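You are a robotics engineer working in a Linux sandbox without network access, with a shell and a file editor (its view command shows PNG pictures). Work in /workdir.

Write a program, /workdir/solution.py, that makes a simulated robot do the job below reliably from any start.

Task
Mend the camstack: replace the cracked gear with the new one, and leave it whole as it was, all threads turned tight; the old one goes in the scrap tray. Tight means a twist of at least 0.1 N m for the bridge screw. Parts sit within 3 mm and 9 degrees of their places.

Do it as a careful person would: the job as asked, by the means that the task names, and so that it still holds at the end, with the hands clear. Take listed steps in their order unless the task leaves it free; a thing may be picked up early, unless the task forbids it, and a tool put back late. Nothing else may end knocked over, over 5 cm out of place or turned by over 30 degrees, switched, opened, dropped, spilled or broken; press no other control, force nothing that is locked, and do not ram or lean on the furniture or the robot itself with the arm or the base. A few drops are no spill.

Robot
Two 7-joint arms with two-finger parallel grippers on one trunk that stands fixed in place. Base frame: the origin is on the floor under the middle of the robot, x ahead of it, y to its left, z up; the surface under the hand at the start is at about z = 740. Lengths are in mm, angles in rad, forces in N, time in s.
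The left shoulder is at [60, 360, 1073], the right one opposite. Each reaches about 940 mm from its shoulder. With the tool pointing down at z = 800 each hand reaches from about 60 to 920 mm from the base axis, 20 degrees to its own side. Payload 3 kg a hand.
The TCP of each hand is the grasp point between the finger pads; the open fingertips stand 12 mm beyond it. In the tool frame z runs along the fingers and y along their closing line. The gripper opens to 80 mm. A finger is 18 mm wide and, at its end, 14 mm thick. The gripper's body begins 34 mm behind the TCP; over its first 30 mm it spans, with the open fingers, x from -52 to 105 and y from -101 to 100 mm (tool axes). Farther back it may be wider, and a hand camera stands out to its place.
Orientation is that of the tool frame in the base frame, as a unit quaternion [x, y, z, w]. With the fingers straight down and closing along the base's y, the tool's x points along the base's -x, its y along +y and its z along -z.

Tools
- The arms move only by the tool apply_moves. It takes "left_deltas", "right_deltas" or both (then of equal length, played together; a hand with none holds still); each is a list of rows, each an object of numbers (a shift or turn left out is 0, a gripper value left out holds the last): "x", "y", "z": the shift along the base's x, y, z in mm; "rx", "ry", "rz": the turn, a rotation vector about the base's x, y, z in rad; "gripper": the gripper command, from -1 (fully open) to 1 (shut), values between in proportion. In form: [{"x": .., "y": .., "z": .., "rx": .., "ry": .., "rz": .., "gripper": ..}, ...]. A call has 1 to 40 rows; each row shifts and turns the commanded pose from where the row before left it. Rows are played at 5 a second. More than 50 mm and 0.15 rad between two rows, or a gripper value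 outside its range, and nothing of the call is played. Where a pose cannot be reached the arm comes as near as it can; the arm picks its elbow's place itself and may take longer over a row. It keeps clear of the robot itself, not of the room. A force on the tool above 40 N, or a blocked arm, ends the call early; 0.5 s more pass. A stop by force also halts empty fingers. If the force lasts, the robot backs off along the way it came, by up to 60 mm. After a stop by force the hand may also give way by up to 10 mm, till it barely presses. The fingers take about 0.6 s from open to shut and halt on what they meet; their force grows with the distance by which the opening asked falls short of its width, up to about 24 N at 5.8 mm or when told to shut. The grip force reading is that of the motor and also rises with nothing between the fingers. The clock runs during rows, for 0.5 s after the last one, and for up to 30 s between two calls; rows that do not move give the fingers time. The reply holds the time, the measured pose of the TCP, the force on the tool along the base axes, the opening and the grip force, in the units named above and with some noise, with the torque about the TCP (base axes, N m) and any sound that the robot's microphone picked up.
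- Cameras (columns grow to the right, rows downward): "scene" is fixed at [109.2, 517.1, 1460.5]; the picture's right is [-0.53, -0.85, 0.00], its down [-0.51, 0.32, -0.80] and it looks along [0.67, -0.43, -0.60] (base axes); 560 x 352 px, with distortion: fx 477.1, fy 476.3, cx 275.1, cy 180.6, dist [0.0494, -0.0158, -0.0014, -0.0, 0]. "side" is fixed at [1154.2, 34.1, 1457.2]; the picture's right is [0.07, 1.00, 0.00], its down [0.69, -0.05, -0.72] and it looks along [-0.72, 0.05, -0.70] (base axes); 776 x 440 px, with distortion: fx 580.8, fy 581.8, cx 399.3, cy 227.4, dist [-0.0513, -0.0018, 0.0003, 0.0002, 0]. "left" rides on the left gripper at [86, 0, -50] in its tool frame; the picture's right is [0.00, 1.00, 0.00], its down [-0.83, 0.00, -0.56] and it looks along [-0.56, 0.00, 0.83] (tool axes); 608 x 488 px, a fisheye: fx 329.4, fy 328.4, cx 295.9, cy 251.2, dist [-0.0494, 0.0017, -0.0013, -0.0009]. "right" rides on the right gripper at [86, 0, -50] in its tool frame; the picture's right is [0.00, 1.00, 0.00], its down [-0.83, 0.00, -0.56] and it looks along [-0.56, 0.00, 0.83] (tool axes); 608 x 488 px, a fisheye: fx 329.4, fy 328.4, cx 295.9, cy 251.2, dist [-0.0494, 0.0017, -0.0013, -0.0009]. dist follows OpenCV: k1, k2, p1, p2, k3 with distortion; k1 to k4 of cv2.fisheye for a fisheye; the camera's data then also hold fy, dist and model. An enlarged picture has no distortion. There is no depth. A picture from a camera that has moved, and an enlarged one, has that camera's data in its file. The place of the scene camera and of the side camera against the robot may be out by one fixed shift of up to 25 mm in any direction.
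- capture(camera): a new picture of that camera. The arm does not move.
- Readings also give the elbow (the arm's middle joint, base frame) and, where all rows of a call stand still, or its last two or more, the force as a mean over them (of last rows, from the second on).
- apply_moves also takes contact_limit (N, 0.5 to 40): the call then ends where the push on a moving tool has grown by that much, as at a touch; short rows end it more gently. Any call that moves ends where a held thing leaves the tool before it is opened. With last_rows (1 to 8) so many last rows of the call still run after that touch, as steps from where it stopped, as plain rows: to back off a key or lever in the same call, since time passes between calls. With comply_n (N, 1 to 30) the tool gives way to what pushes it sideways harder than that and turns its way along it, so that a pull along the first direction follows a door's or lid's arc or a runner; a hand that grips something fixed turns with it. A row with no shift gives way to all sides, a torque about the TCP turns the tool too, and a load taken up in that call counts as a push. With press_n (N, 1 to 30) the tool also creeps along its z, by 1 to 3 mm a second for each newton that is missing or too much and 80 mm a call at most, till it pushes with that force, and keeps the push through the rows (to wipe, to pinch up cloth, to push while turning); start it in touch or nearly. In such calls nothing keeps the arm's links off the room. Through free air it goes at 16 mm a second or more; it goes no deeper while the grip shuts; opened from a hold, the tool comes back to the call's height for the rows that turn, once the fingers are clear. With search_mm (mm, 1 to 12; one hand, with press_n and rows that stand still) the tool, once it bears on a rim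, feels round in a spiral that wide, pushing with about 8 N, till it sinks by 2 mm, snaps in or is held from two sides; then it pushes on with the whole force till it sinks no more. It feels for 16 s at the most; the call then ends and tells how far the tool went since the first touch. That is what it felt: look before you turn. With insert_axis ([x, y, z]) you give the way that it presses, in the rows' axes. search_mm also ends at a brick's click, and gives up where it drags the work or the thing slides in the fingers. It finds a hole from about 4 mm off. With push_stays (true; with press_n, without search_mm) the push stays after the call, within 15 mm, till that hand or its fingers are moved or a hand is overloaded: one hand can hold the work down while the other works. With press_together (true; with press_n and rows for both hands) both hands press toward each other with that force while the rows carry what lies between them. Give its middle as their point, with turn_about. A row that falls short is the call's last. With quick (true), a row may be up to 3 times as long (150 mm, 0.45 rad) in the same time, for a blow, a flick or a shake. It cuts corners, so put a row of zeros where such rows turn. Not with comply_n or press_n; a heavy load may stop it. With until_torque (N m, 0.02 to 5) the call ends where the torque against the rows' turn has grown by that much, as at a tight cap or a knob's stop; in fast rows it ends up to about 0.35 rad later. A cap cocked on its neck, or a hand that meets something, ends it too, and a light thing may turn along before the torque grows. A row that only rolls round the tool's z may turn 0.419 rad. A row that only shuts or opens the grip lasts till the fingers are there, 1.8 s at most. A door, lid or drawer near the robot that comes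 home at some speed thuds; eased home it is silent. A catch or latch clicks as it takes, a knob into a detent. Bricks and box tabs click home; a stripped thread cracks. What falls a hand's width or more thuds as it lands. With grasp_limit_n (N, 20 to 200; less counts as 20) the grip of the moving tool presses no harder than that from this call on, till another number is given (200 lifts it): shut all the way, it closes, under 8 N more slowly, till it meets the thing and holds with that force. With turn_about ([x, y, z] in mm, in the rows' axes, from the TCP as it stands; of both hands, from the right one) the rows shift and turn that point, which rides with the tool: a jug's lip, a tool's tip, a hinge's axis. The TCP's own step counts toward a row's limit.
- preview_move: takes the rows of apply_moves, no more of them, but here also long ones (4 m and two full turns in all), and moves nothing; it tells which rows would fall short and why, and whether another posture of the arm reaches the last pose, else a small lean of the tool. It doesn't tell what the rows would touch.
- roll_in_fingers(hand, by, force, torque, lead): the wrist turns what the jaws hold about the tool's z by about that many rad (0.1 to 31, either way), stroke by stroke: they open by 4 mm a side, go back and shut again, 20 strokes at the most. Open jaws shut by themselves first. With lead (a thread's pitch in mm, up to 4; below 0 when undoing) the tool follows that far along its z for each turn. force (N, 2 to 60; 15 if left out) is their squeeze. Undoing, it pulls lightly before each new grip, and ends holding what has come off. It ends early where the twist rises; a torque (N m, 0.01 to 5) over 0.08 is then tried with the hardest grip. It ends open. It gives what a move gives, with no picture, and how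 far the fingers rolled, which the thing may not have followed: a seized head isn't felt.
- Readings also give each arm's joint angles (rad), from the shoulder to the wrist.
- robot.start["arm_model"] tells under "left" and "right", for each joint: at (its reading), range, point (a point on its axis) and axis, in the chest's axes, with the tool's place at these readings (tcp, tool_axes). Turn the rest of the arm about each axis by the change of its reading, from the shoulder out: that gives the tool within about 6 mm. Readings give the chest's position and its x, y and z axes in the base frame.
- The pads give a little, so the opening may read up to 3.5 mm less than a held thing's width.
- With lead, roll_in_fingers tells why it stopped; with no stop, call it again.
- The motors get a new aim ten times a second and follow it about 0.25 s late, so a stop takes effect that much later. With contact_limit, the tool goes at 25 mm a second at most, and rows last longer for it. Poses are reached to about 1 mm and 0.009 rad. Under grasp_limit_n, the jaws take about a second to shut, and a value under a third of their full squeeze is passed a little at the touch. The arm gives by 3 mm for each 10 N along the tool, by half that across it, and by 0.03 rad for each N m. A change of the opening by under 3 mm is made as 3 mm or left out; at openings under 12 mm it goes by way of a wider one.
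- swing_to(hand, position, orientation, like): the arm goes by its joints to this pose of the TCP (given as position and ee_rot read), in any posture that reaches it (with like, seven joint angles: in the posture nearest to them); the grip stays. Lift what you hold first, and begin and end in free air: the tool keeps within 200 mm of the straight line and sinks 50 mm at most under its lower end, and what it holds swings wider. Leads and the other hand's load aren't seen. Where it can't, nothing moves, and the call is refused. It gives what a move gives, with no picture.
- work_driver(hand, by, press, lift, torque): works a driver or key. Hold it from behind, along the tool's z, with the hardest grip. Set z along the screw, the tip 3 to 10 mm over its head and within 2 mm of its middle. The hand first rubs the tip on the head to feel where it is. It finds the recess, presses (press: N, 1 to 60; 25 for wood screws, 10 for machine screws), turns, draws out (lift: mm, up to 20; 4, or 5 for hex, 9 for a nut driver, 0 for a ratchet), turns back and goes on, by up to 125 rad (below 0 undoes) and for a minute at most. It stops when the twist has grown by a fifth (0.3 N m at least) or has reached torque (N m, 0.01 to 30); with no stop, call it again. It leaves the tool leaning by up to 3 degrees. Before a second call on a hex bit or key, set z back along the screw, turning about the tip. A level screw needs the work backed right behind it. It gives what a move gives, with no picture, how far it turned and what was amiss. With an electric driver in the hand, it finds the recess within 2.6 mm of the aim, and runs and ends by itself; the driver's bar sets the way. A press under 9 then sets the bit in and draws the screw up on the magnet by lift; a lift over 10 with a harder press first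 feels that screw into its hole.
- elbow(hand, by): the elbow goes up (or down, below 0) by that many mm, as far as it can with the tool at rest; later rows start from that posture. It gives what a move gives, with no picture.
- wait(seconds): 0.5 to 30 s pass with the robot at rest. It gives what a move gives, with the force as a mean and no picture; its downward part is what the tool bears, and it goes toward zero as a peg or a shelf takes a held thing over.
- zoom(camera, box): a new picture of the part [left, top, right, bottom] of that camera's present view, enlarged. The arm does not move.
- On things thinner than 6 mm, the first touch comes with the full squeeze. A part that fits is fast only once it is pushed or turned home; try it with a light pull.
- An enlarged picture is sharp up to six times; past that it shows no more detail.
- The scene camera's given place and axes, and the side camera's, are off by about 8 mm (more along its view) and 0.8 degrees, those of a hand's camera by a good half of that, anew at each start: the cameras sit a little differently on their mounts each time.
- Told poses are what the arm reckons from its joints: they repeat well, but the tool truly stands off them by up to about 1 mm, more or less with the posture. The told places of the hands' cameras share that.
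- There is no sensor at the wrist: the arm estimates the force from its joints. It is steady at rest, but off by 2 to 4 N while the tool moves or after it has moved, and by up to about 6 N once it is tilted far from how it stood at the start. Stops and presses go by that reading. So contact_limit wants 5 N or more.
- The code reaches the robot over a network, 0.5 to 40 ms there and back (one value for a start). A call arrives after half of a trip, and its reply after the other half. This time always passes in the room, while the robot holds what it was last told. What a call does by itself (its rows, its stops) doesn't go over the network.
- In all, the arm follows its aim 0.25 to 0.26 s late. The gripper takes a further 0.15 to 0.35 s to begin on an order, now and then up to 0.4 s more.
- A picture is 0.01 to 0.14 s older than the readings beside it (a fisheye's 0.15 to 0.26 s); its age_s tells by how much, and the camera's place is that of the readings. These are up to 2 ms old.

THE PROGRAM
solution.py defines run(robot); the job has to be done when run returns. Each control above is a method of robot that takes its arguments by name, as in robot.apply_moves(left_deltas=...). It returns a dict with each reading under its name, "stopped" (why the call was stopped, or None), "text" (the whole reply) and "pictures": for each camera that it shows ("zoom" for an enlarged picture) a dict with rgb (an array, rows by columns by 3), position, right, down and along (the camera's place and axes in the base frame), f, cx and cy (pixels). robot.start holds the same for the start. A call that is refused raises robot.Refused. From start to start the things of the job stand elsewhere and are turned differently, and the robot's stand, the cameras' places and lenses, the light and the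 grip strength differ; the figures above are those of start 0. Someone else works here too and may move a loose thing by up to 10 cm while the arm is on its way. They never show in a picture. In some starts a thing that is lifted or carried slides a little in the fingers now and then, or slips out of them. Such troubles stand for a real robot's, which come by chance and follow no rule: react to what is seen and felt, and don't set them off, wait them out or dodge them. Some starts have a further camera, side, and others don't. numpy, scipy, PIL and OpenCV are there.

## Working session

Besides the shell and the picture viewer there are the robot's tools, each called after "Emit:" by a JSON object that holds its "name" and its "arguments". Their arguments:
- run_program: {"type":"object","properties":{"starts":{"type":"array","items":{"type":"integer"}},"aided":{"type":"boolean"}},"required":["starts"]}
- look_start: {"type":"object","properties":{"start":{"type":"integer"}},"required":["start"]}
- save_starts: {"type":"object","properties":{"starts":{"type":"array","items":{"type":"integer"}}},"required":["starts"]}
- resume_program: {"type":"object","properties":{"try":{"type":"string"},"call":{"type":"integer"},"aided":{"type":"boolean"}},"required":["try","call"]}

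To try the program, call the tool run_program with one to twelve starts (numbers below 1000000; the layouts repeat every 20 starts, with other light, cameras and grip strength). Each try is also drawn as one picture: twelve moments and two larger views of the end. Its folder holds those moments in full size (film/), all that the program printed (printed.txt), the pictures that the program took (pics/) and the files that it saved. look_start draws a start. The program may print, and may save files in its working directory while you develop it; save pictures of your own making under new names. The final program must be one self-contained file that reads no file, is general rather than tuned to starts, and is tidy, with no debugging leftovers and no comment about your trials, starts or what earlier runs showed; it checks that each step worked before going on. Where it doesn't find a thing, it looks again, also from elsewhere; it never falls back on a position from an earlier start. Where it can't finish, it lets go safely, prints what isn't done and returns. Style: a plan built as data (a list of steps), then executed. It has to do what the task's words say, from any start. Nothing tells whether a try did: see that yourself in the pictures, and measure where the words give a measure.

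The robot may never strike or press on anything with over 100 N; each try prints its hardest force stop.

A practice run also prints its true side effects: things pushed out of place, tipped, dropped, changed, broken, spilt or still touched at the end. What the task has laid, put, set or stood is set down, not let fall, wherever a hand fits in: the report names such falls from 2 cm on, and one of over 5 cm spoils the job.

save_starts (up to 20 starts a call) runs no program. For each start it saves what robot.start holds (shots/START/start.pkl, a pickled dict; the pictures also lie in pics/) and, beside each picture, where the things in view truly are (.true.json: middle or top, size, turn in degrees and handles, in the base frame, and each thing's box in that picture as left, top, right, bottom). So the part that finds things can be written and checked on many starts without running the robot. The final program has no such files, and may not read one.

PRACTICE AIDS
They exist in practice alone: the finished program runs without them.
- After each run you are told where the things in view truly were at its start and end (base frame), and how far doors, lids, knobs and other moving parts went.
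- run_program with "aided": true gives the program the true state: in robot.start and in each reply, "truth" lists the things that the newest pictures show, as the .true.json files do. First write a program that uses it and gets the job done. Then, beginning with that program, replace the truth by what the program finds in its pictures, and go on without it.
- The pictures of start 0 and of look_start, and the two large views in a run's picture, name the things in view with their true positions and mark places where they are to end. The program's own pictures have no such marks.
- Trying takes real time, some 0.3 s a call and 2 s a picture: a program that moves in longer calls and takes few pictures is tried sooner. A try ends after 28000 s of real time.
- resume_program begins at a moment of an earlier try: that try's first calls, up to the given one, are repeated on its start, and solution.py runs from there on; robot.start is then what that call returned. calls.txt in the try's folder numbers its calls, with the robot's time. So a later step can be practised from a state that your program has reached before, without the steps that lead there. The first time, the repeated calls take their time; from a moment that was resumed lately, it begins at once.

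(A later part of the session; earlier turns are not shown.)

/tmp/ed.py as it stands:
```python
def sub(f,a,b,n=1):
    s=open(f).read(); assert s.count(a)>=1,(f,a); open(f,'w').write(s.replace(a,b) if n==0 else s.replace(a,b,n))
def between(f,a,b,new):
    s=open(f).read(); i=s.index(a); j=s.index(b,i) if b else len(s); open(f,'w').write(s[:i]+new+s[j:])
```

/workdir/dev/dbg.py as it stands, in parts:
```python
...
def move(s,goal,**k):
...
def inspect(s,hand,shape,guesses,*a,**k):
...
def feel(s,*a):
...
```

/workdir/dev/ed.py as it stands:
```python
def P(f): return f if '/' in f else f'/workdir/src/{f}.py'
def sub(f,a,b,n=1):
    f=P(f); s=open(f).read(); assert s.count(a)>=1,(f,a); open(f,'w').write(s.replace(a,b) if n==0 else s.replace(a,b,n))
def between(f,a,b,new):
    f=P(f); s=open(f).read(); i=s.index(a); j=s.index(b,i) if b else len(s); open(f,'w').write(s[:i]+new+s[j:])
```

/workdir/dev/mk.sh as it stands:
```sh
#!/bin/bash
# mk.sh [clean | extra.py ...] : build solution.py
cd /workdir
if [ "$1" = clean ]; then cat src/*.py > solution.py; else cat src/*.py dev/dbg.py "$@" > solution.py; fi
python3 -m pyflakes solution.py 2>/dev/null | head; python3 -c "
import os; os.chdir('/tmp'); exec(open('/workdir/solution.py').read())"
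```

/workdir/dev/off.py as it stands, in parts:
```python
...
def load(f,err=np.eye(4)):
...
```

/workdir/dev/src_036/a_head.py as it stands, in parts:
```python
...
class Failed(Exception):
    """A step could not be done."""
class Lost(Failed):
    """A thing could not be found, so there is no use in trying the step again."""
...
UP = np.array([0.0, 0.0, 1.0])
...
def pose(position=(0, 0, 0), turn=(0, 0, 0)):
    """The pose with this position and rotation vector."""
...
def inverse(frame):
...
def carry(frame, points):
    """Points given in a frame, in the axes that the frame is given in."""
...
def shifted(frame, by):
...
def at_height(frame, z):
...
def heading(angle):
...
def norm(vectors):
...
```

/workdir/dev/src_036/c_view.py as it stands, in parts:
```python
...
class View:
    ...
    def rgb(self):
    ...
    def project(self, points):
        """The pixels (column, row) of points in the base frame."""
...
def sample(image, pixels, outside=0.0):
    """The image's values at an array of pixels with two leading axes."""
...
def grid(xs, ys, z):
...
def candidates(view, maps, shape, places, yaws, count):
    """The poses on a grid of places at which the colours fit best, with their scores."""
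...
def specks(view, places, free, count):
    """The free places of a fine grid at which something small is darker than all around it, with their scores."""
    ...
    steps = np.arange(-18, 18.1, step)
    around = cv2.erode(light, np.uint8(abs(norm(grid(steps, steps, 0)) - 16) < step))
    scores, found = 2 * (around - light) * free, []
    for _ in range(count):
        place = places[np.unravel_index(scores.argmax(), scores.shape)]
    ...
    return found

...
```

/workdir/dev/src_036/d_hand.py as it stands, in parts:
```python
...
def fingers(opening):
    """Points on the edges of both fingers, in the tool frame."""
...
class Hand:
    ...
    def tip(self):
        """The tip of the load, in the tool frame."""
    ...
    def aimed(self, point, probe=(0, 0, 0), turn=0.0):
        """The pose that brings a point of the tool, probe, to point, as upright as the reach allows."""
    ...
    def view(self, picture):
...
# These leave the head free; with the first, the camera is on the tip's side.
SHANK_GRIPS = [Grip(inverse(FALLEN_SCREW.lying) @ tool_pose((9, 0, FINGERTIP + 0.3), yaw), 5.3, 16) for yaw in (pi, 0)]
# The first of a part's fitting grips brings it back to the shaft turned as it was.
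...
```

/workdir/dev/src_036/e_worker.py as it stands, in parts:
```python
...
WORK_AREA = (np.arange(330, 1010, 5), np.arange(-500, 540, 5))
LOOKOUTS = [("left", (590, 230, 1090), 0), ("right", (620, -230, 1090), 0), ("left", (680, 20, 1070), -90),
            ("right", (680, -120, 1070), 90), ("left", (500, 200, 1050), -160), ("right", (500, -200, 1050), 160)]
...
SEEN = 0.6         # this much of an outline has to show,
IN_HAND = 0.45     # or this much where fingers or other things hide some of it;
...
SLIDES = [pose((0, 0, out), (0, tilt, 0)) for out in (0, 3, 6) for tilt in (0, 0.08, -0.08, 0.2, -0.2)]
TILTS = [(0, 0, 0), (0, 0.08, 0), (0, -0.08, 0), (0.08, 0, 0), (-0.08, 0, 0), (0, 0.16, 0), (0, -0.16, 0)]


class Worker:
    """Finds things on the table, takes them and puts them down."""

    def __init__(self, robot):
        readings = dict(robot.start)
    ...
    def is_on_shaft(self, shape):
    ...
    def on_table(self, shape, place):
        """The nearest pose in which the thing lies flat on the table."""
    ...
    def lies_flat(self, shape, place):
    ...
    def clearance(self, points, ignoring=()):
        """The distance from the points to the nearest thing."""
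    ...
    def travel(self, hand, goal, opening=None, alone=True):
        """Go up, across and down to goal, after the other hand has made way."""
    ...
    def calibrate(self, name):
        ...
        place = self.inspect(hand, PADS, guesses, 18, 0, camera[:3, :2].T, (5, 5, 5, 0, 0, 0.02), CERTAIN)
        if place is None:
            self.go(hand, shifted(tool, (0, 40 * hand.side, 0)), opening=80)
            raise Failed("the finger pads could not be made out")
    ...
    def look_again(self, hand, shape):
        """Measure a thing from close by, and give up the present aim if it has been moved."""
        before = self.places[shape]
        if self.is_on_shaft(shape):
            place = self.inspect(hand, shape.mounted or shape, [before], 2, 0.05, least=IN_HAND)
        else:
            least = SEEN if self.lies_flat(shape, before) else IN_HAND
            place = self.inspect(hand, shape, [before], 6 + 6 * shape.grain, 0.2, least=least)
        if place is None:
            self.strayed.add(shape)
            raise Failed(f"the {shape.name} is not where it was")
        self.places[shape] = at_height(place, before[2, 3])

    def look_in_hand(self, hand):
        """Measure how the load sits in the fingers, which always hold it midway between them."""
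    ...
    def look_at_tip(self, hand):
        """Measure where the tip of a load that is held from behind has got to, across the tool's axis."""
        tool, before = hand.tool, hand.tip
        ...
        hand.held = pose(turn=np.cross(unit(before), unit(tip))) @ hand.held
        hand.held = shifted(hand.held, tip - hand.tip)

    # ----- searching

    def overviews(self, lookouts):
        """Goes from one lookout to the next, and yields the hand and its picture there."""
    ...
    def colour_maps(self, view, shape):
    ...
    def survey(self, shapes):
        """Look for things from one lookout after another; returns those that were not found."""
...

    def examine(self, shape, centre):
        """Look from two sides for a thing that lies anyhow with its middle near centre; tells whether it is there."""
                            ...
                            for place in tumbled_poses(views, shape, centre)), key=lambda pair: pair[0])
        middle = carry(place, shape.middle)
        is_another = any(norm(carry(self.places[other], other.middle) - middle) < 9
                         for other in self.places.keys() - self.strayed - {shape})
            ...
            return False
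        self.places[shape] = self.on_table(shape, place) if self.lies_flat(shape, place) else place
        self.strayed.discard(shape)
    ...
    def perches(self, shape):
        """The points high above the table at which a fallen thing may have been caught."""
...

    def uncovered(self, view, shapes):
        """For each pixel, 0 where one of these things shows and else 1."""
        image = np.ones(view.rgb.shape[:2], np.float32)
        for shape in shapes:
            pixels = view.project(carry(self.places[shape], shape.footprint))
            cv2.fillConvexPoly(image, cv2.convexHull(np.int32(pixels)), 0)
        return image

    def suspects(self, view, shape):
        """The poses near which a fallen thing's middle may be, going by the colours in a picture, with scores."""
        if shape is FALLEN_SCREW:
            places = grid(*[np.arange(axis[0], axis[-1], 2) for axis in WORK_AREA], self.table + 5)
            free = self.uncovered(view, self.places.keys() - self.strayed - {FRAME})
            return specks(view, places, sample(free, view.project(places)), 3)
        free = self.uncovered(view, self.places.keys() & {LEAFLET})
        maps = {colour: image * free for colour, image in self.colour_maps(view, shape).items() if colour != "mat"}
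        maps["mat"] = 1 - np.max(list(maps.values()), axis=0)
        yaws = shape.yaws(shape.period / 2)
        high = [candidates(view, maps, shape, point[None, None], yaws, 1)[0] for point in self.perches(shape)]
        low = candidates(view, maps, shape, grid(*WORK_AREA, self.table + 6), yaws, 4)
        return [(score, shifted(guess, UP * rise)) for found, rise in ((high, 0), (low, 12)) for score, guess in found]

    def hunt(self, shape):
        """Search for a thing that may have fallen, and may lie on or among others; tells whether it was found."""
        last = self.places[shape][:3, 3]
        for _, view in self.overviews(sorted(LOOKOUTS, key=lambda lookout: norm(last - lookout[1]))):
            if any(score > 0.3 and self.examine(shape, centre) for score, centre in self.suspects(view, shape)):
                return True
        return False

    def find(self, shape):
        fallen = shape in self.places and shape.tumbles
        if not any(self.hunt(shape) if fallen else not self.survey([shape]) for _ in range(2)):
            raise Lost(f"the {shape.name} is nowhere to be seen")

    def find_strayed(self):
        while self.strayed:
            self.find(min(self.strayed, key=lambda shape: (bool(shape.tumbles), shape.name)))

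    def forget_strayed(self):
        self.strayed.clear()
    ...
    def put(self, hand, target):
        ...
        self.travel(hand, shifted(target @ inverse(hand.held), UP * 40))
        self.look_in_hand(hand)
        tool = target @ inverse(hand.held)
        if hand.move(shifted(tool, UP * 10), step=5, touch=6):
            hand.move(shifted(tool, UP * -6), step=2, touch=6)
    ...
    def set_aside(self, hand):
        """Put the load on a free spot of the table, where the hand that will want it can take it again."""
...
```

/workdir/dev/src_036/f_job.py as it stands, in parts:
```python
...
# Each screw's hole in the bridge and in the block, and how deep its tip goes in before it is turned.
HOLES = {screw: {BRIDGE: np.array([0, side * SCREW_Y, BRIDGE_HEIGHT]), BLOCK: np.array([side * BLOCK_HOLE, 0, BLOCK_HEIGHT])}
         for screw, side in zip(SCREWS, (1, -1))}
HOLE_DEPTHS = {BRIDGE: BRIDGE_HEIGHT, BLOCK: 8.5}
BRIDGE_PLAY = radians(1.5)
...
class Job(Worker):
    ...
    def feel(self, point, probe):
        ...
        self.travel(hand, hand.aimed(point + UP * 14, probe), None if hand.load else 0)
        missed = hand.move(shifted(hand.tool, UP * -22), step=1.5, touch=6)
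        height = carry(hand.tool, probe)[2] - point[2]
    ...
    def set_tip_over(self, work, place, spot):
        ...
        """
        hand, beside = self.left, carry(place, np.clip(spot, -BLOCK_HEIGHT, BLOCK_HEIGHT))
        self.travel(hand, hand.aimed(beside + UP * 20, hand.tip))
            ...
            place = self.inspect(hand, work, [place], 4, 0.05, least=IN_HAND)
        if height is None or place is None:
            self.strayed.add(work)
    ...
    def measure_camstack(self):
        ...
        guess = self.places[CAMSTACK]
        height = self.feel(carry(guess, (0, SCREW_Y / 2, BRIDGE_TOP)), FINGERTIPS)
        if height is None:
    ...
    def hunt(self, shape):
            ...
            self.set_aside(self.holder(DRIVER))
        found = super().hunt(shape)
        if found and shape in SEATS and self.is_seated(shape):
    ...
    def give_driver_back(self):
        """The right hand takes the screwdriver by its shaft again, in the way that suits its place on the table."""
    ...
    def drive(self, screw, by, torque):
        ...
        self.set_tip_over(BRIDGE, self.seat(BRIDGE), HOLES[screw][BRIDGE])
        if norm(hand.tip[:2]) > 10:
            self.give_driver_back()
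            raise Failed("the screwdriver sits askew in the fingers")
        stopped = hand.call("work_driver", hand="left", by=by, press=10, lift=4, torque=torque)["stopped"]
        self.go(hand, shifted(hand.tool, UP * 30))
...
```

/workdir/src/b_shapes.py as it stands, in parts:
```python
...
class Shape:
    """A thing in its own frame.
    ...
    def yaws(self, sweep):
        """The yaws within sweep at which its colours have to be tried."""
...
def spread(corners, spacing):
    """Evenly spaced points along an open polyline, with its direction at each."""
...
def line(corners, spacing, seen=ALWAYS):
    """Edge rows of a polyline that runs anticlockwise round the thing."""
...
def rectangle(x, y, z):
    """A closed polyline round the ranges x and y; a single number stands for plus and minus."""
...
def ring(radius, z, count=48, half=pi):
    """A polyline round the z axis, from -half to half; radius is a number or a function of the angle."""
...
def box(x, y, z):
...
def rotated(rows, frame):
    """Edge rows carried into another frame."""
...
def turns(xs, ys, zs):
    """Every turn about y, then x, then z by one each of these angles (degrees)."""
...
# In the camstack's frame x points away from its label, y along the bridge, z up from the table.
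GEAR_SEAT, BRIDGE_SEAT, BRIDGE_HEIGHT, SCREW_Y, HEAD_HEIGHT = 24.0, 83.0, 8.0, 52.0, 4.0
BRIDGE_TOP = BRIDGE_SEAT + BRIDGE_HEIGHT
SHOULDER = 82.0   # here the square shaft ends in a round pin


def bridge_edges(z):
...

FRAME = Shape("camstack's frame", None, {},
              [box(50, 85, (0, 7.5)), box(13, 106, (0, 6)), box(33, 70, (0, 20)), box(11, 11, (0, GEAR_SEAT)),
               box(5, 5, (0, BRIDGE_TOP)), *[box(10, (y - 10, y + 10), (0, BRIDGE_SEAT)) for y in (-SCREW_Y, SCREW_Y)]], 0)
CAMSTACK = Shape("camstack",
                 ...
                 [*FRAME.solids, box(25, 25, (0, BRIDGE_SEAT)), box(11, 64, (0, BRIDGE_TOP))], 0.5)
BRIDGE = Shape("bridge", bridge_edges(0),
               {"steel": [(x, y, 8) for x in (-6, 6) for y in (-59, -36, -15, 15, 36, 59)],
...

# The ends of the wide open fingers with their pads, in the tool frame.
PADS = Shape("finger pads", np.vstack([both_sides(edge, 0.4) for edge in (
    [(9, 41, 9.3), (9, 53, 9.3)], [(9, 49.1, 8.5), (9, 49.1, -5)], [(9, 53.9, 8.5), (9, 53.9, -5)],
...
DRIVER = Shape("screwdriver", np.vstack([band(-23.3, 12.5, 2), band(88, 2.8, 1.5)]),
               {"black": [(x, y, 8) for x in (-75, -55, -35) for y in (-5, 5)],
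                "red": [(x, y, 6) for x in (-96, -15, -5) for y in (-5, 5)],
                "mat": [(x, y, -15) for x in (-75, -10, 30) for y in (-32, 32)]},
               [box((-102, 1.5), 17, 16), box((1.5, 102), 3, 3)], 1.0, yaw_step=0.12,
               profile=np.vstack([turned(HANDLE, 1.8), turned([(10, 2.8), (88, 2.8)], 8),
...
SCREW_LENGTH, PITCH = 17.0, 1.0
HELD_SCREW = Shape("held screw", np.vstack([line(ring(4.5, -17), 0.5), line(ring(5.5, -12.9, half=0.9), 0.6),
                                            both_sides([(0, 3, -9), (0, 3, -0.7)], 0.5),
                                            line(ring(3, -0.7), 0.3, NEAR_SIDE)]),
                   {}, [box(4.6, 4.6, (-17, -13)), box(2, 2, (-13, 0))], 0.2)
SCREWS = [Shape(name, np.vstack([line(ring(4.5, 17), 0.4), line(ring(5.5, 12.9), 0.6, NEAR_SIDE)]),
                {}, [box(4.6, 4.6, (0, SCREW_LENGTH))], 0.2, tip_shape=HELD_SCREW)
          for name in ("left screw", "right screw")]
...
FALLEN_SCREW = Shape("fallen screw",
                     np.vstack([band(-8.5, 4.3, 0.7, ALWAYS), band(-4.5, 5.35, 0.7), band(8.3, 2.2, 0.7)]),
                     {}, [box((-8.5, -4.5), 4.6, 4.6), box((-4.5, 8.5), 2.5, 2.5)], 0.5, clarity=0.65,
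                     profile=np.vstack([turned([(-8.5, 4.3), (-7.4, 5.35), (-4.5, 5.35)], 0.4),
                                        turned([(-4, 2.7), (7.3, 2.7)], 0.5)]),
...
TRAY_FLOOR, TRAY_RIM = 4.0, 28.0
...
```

```bash
cd /workdir; cat > /tmp/e.py <<'E'
exec(open('/workdir/dev/ed.py').read())
# shapes
sub('b_shapes','''FRAME = Shape("camstack's frame", None, {},''','''FRAME = Shape("camstack's frame", np.empty((0, 9)), {},''')
between('b_shapes','BRIDGE = Shape("bridge"','\n# The ends of the wide','''BARE_BRIDGE = np.vstack([bridge_edges(0), *[line(ring(3.5, BRIDGE_HEIGHT) + (0, y, 0), 0.5) for y in SCREW_YS]])
BRIDGE = Shape("bridge", BARE_BRIDGE,
               {"steel": [(x, y, 8) for x in (-6, 6) for y in (-59, -36, -15, 15, 36, 59)],
                "mat": [(x, y, 0) for x in (-23, 23) for y in (-50, 0, 50)] + [(0, -76, 0), (0, 76, 0)]},
               [box(11, 64, (0, BRIDGE_HEIGHT))], 0.4, pi, below=rotated(BARE_BRIDGE, pose(UP * 8, (pi, 0, 0))),
               tumbles=turns(range(-40, 41, 8), range(-80, 81, 20), range(-12, 13, 3)))
BRIDGE.mounted = replace(BRIDGE, edges=bridge_edges(0))
''')
sub('b_shapes','''GEAR_SEAT, BRIDGE_SEAT, BRIDGE_HEIGHT, SCREW_Y, HEAD_HEIGHT = 24.0, 83.0, 8.0, 52.0, 4.0
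BRIDGE_TOP = BRIDGE_SEAT + BRIDGE_HEIGHT
SHOULDER = 82.0   # here the square shaft ends in a round pin
''','''GEAR_SEAT, BRIDGE_SEAT, BRIDGE_HEIGHT, HEAD_HEIGHT = 24.0, 83.0, 8.0, 4.0
BRIDGE_TOP = BRIDGE_SEAT + BRIDGE_HEIGHT
SCREW_YS = (52.0, -52.0)
''')
sub('b_shapes','''               box(5, 5, (0, BRIDGE_TOP)), *[box(10, (y - 10, y + 10), (0, BRIDGE_SEAT)) for y in (-SCREW_Y, SCREW_Y)]], 0)''','''               box(5, 5, (0, BRIDGE_TOP)), *[box(10, (y - 10, y + 10), (0, BRIDGE_SEAT)) for y in SCREW_YS]], 0)''')
sub('b_shapes','''(0, SCREW_LENGTH))], 0.2, tip_shape=HELD_SCREW)''','''(0, SCREW_LENGTH))], 0.2, clarity=0.55, tip_shape=HELD_SCREW)''')
sub('d_hand','FINGERTIP + 0.3), yaw), 5.3, 16)','FINGERTIP + 0.3), yaw), 4, 16)')
# specks
sub('c_view','''    around = cv2.erode(light, np.uint8(abs(norm(grid(steps, steps, 0)) - 16) < step))
    scores, found = 2 * (around - light) * free, []
''','''    around = cv2.erode(light + 9 * (1 - free), np.uint8(abs(norm(grid(steps, steps, 0)) - 16) < step))
    scores, found = 2 * (around - light) * (free > 0.99) * (around < 8), []
''')
# worker
between('e_worker','TILTS = [','\n\n\nclass Worker','''TILTS = [np.zeros(3), *[sign * np.array((x, y, 0)) for x, y in ((0, 0.08), (0.08, 0), (0, 0.16), (0.2, 0), (0, 0.3))
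                        for sign in (1, -1)]]''')
sub('e_worker','''        before = self.places[shape]
        if self.is_on_shaft(shape):
            place = self.inspect(hand, shape.mounted or shape, [before], 2, 0.05, least=IN_HAND)
        else:
            least = SEEN if self.lies_flat(shape, before) else IN_HAND
            place = self.inspect(hand, shape, [before], 6 + 6 * shape.grain, 0.2, least=least)
''','''        before = self.places[shape]
        flat = self.lies_flat(shape, before)
        if self.is_on_shaft(shape):
            place = self.inspect(hand, shape.mounted or shape, [before], 2, 0.05, least=IN_HAND)
        else:
            place = self.inspect(hand, shape, [before], 6 + 6 * shape.grain, 0.2, least=SEEN if flat else IN_HAND)
''')
sub('e_worker','self.places[shape] = at_height(place, before[2, 3])','self.places[shape] = at_height(self.on_table(shape, place) if flat else place, before[2, 3])')
between('e_worker','''        """Measure where the tip of a load''','''        if place is None:
            raise Failed(f"the tip''','''        """Measure where the tip of a load that is held from behind has got to; tells whether the load sits straight."""
        tool, before = hand.tool, hand.tip
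        guesses = [tool @ pose(turn=tilt) @ pose(before) for tilt in TILTS if norm(tilt) * before[2] < 30]
        swing = pi / 4 if hand.load is DRIVER else 0
        place = self.inspect(hand, hand.load.tip_shape, guesses, 8, swing, tool[:3, :2].T,
                             (2, 2, 0, 0.1, 0.1, 0.4 * swing), IN_HAND)
''')
sub('e_worker','''        hand.held = shifted(hand.held, tip - hand.tip)
''','''        hand.held = shifted(hand.held, tip - hand.tip)
        return norm(tip[:2]) < 10 and tool[:3, 2] @ place[:3, 2] > cos(radians(7))
''')
between('e_worker','''        middle = carry(place, shape.middle)
        is_another''','''        self.places[shape] = self.on_table(shape, place) if self.lies_flat''','''        is_low = carry(place, shape.middle)[2] < self.table + TRAY_RIM
        if score < (IN_HAND if shape.blank and is_low else SEEN) or not self.could_rest(shape, place):
            return False
''')
sub('e_worker','''    def examine(self, shape, centre):''','''    def could_rest(self, shape, place):
        """Whether a thing at this pose would have something under it, and would not be inside another."""
        points = carry(place, shape.footprint)
        return min(points[:, 2].min() - self.table, self.clearance(points, [shape])) < 6 \\
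            and self.clearance(carry(place, [shape.middle]), [shape, FRAME]) > 1.5

    def examine(self, shape, centre):''')
between('e_worker','    def uncovered(','    def find_strayed(','''    def uncovered(self, view, shapes):
        """For each pixel, 1 where it shows the work area beside the fingers and these things, and else 0."""
        image = np.zeros(view.rgb.shape[:2], np.float32)
        border = spread(rectangle(*[(axis[0], axis[-1]) for axis in WORK_AREA], self.table), 20)[0]
        cv2.fillPoly(image, [np.int32(view.project(border))], 1)
        tips = fingers(view.opening)
        for points in (*[carry(view.tool, tips[side * tips[:, 1] > 0]) for side in (1, -1)],
                       *[carry(self.places[shape], shape.footprint) for shape in shapes]):
            cv2.fillConvexPoly(image, cv2.convexHull(np.int32(view.project(points))), 0)
        return cv2.erode(image, np.ones((5, 5)))

    def suspects(self, view, shape, anywhere):
        """The poses near which a fallen thing's middle may be, going by the colours in a picture, with scores.

        They are on the shaft or on the free mat, and with anywhere also on and behind the other things.
        """
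        known = self.places.keys() - self.strayed
        if shape is FALLEN_SCREW:
            places = grid(*[np.arange(axis[0], axis[-1], 2) for axis in WORK_AREA], self.table + 5)
            free = self.uncovered(view, known - {FRAME, TRAY} if anywhere else known)
            return specks(view, places, sample(free, view.project(places)), 3)
        colours, found = self.colour_maps(view, shape), []
        for places, covered, count, rise in (
                *[(point[None, None], known & {LEAFLET}, 1, 0) for point in self.perches(shape)],
                (grid(*WORK_AREA, self.table + 6), known & {LEAFLET} if anywhere else known, 4, 12)):
            free = self.uncovered(view, covered)
            maps = {colour: image * free for colour, image in colours.items() if colour != "mat"}
            maps["mat"] = 1 - np.max(list(maps.values()), axis=0)
            found += [(score, shifted(guess, UP * rise))
                      for score, guess in candidates(view, maps, shape, places, shape.yaws(shape.period / 2), count)]
        return found

    def hunt(self, shape, anywhere):
        """Search for a thing that may have fallen, first from where it was last seen; tells whether it was found."""
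        last = self.places[shape][:2, 3]
        lookouts = sorted(LOOKOUTS, key=lambda lookout: norm(lookout[1][:2] + 130 * heading(radians(lookout[2])) - last))
        return any(score > 0.3 and self.examine(shape, centre) for _, view in self.overviews(lookouts)
                   for score, centre in self.suspects(view, shape, anywhere))

    def find(self, shape):
        fallen = shape in self.places and shape.tumbles
        if not any(self.hunt(shape, anywhere) if fallen else not self.survey([shape]) for anywhere in (False, True)):
            raise Lost(f"the {shape.name} is nowhere to be seen")

''')
sub('e_worker','''        self.look_in_hand(hand)
        tool = target @ inverse(hand.held)
''','''        if shape is not FALLEN_SCREW:
            self.look_in_hand(hand)
        tool = target @ inverse(hand.held)
''')
# job
between('f_job','HOLES = {screw','HOLE_DEPTHS','''HOLES = {screw: {BRIDGE: np.array([0, y, BRIDGE_HEIGHT]), BLOCK: np.array([np.sign(y) * BLOCK_HOLE, 0, BLOCK_HEIGHT])}
         for screw, y in zip(SCREWS, SCREW_YS)}
''')
sub('f_job','(0, SCREW_Y / 2, BRIDGE_TOP)','(0, SCREW_YS[0] / 2, BRIDGE_TOP)')
sub('f_job','''        missed = hand.move(shifted(hand.tool, UP * -22), step=1.5, touch=6)''','''        missed = hand.move(shifted(hand.tool, UP * -22), step=1.2, touch=6)''')
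between('f_job','        hand, beside = self.left','        if height is None or place is None','''        hand, beside = self.left, carry(place, spot * (0.35, 0.35, 1))
        self.travel(hand, hand.aimed(beside + UP * 20, hand.tip))
        self.look_at_tip(hand)
        height = self.feel(beside, hand.tip)
        if height is not None:
            hand.held = shifted(hand.held, UP * height)
            if not self.look_at_tip(hand) and work is BRIDGE:
                name = hand.load.name
                self.set_aside(hand)
                raise Failed(f"the {name} sat askew in the fingers")
            place = self.inspect(hand, work.mounted or work, [place], 4, 0.05, least=IN_HAND)
''')
sub('f_job','''        if norm(hand.tip[:2]) > 10:
            self.give_driver_back()
            raise Failed("the screwdriver sits askew in the fingers")
''','')
sub('f_job','''    def hunt(self, shape):''','''    def hunt(self, shape, anywhere):''')
sub('f_job','super().hunt(shape)','super().hunt(shape, anywhere)')
E
python3 /tmp/e.py; dev/mk.sh; grep -n 'SHOULDER\|SCREW_Y\b' src/* dev/dbg.py; cat dev/fake.py; cat /tmp/ex.py
```

```text
# offline planning: restore a saved state with a robot that does not move
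exec(open('/workdir/dev/off.py').read())
SHAPES[FRAME.name]=FRAME
def tp(F):
    y,l=yaw_and_lean(F); return '(%.0f %.0f %.0f y%.0f l%.0f)'%(*F[:3,3],np.degrees(y),np.degrees(norm(l)))
def pp(F): return '(%.0f %.0f %.0f y%.0f%s)'%(*F[:3,3],np.degrees(yaw_of(F)),' flip' if F[2,2]<0 else '')
def restore(d,n):
    ST=pickle.load(open(f'/workdir/runs/{d}/state{n:02d}.pkl','rb'))
    class R: pass
    R.start=pickle.load(open('/workdir/shots/0/start.pkl','rb'))
    job=Job(R); job.table=ST['table']; job.places.update({SHAPES[k]:v for k,v in ST['places'].items()}); vars(job).update(ST['extra'])
    return job
def hold(job,hand,shape,grip,tool=None):
    tool=job.places[shape]@grip.tool if tool is None else tool
    hand.readings[hand.name+'_position']=tool[:3,3]; hand.readings[hand.name+'_ee_rot']=Rotation.from_matrix(tool[:3,:3]).as_quat(); hand.readings[hand.name+'_grip_width']=grip.width
    hand.load,hand.grip,hand.held=shape,grip,inverse(grip.tool); job.places.pop(shape,None)
import re,glob,sys,numpy as np
rows=[]
for f in sorted(sum((glob.glob(f'runs/{r}_*/log.txt') for r in sys.argv[1:]),[])):
    for l in open(f):
        m=re.match(r'\s+v(\d+) examine (.*) from \((.*?)\) ([-\d.]+) (OK|NO) \[(.*?)\] y(\S+) t(\d+) (flat)? ?(T\[(.*?)\] y(\S+) t(\S+))?',l)
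        if m:
            p=np.array(m[6].split(),float); d=np.linalg.norm(p-np.array(m[11].split(','),float)) if m[10] else 999
            rows.append((m[2],float(m[4]),m[5],d,int(m[8]),m[13],f.split('/')[1][2:],m[1],p[2]))
print('true:'); 
for r in sorted(rows,key=lambda r:r[1]):
    if r[3]<8 and r[1]<0.72: print('  %s %.2f %s d%.0f t%d/%s %s v%s z%.0f'%r)
print(len([r for r in rows if r[3]<8]),'true in all; false over .45:')
seen=set()
for r in sorted(rows,key=lambda r:-r[1]):
    if r[3]>=8 and r[1]>0.45 and (r[0],r[6]) not in seen: seen.add((r[0],r[6])); print('  %s %.2f %s d%.0f t%d/%s %s v%s z%.0f'%r)
```

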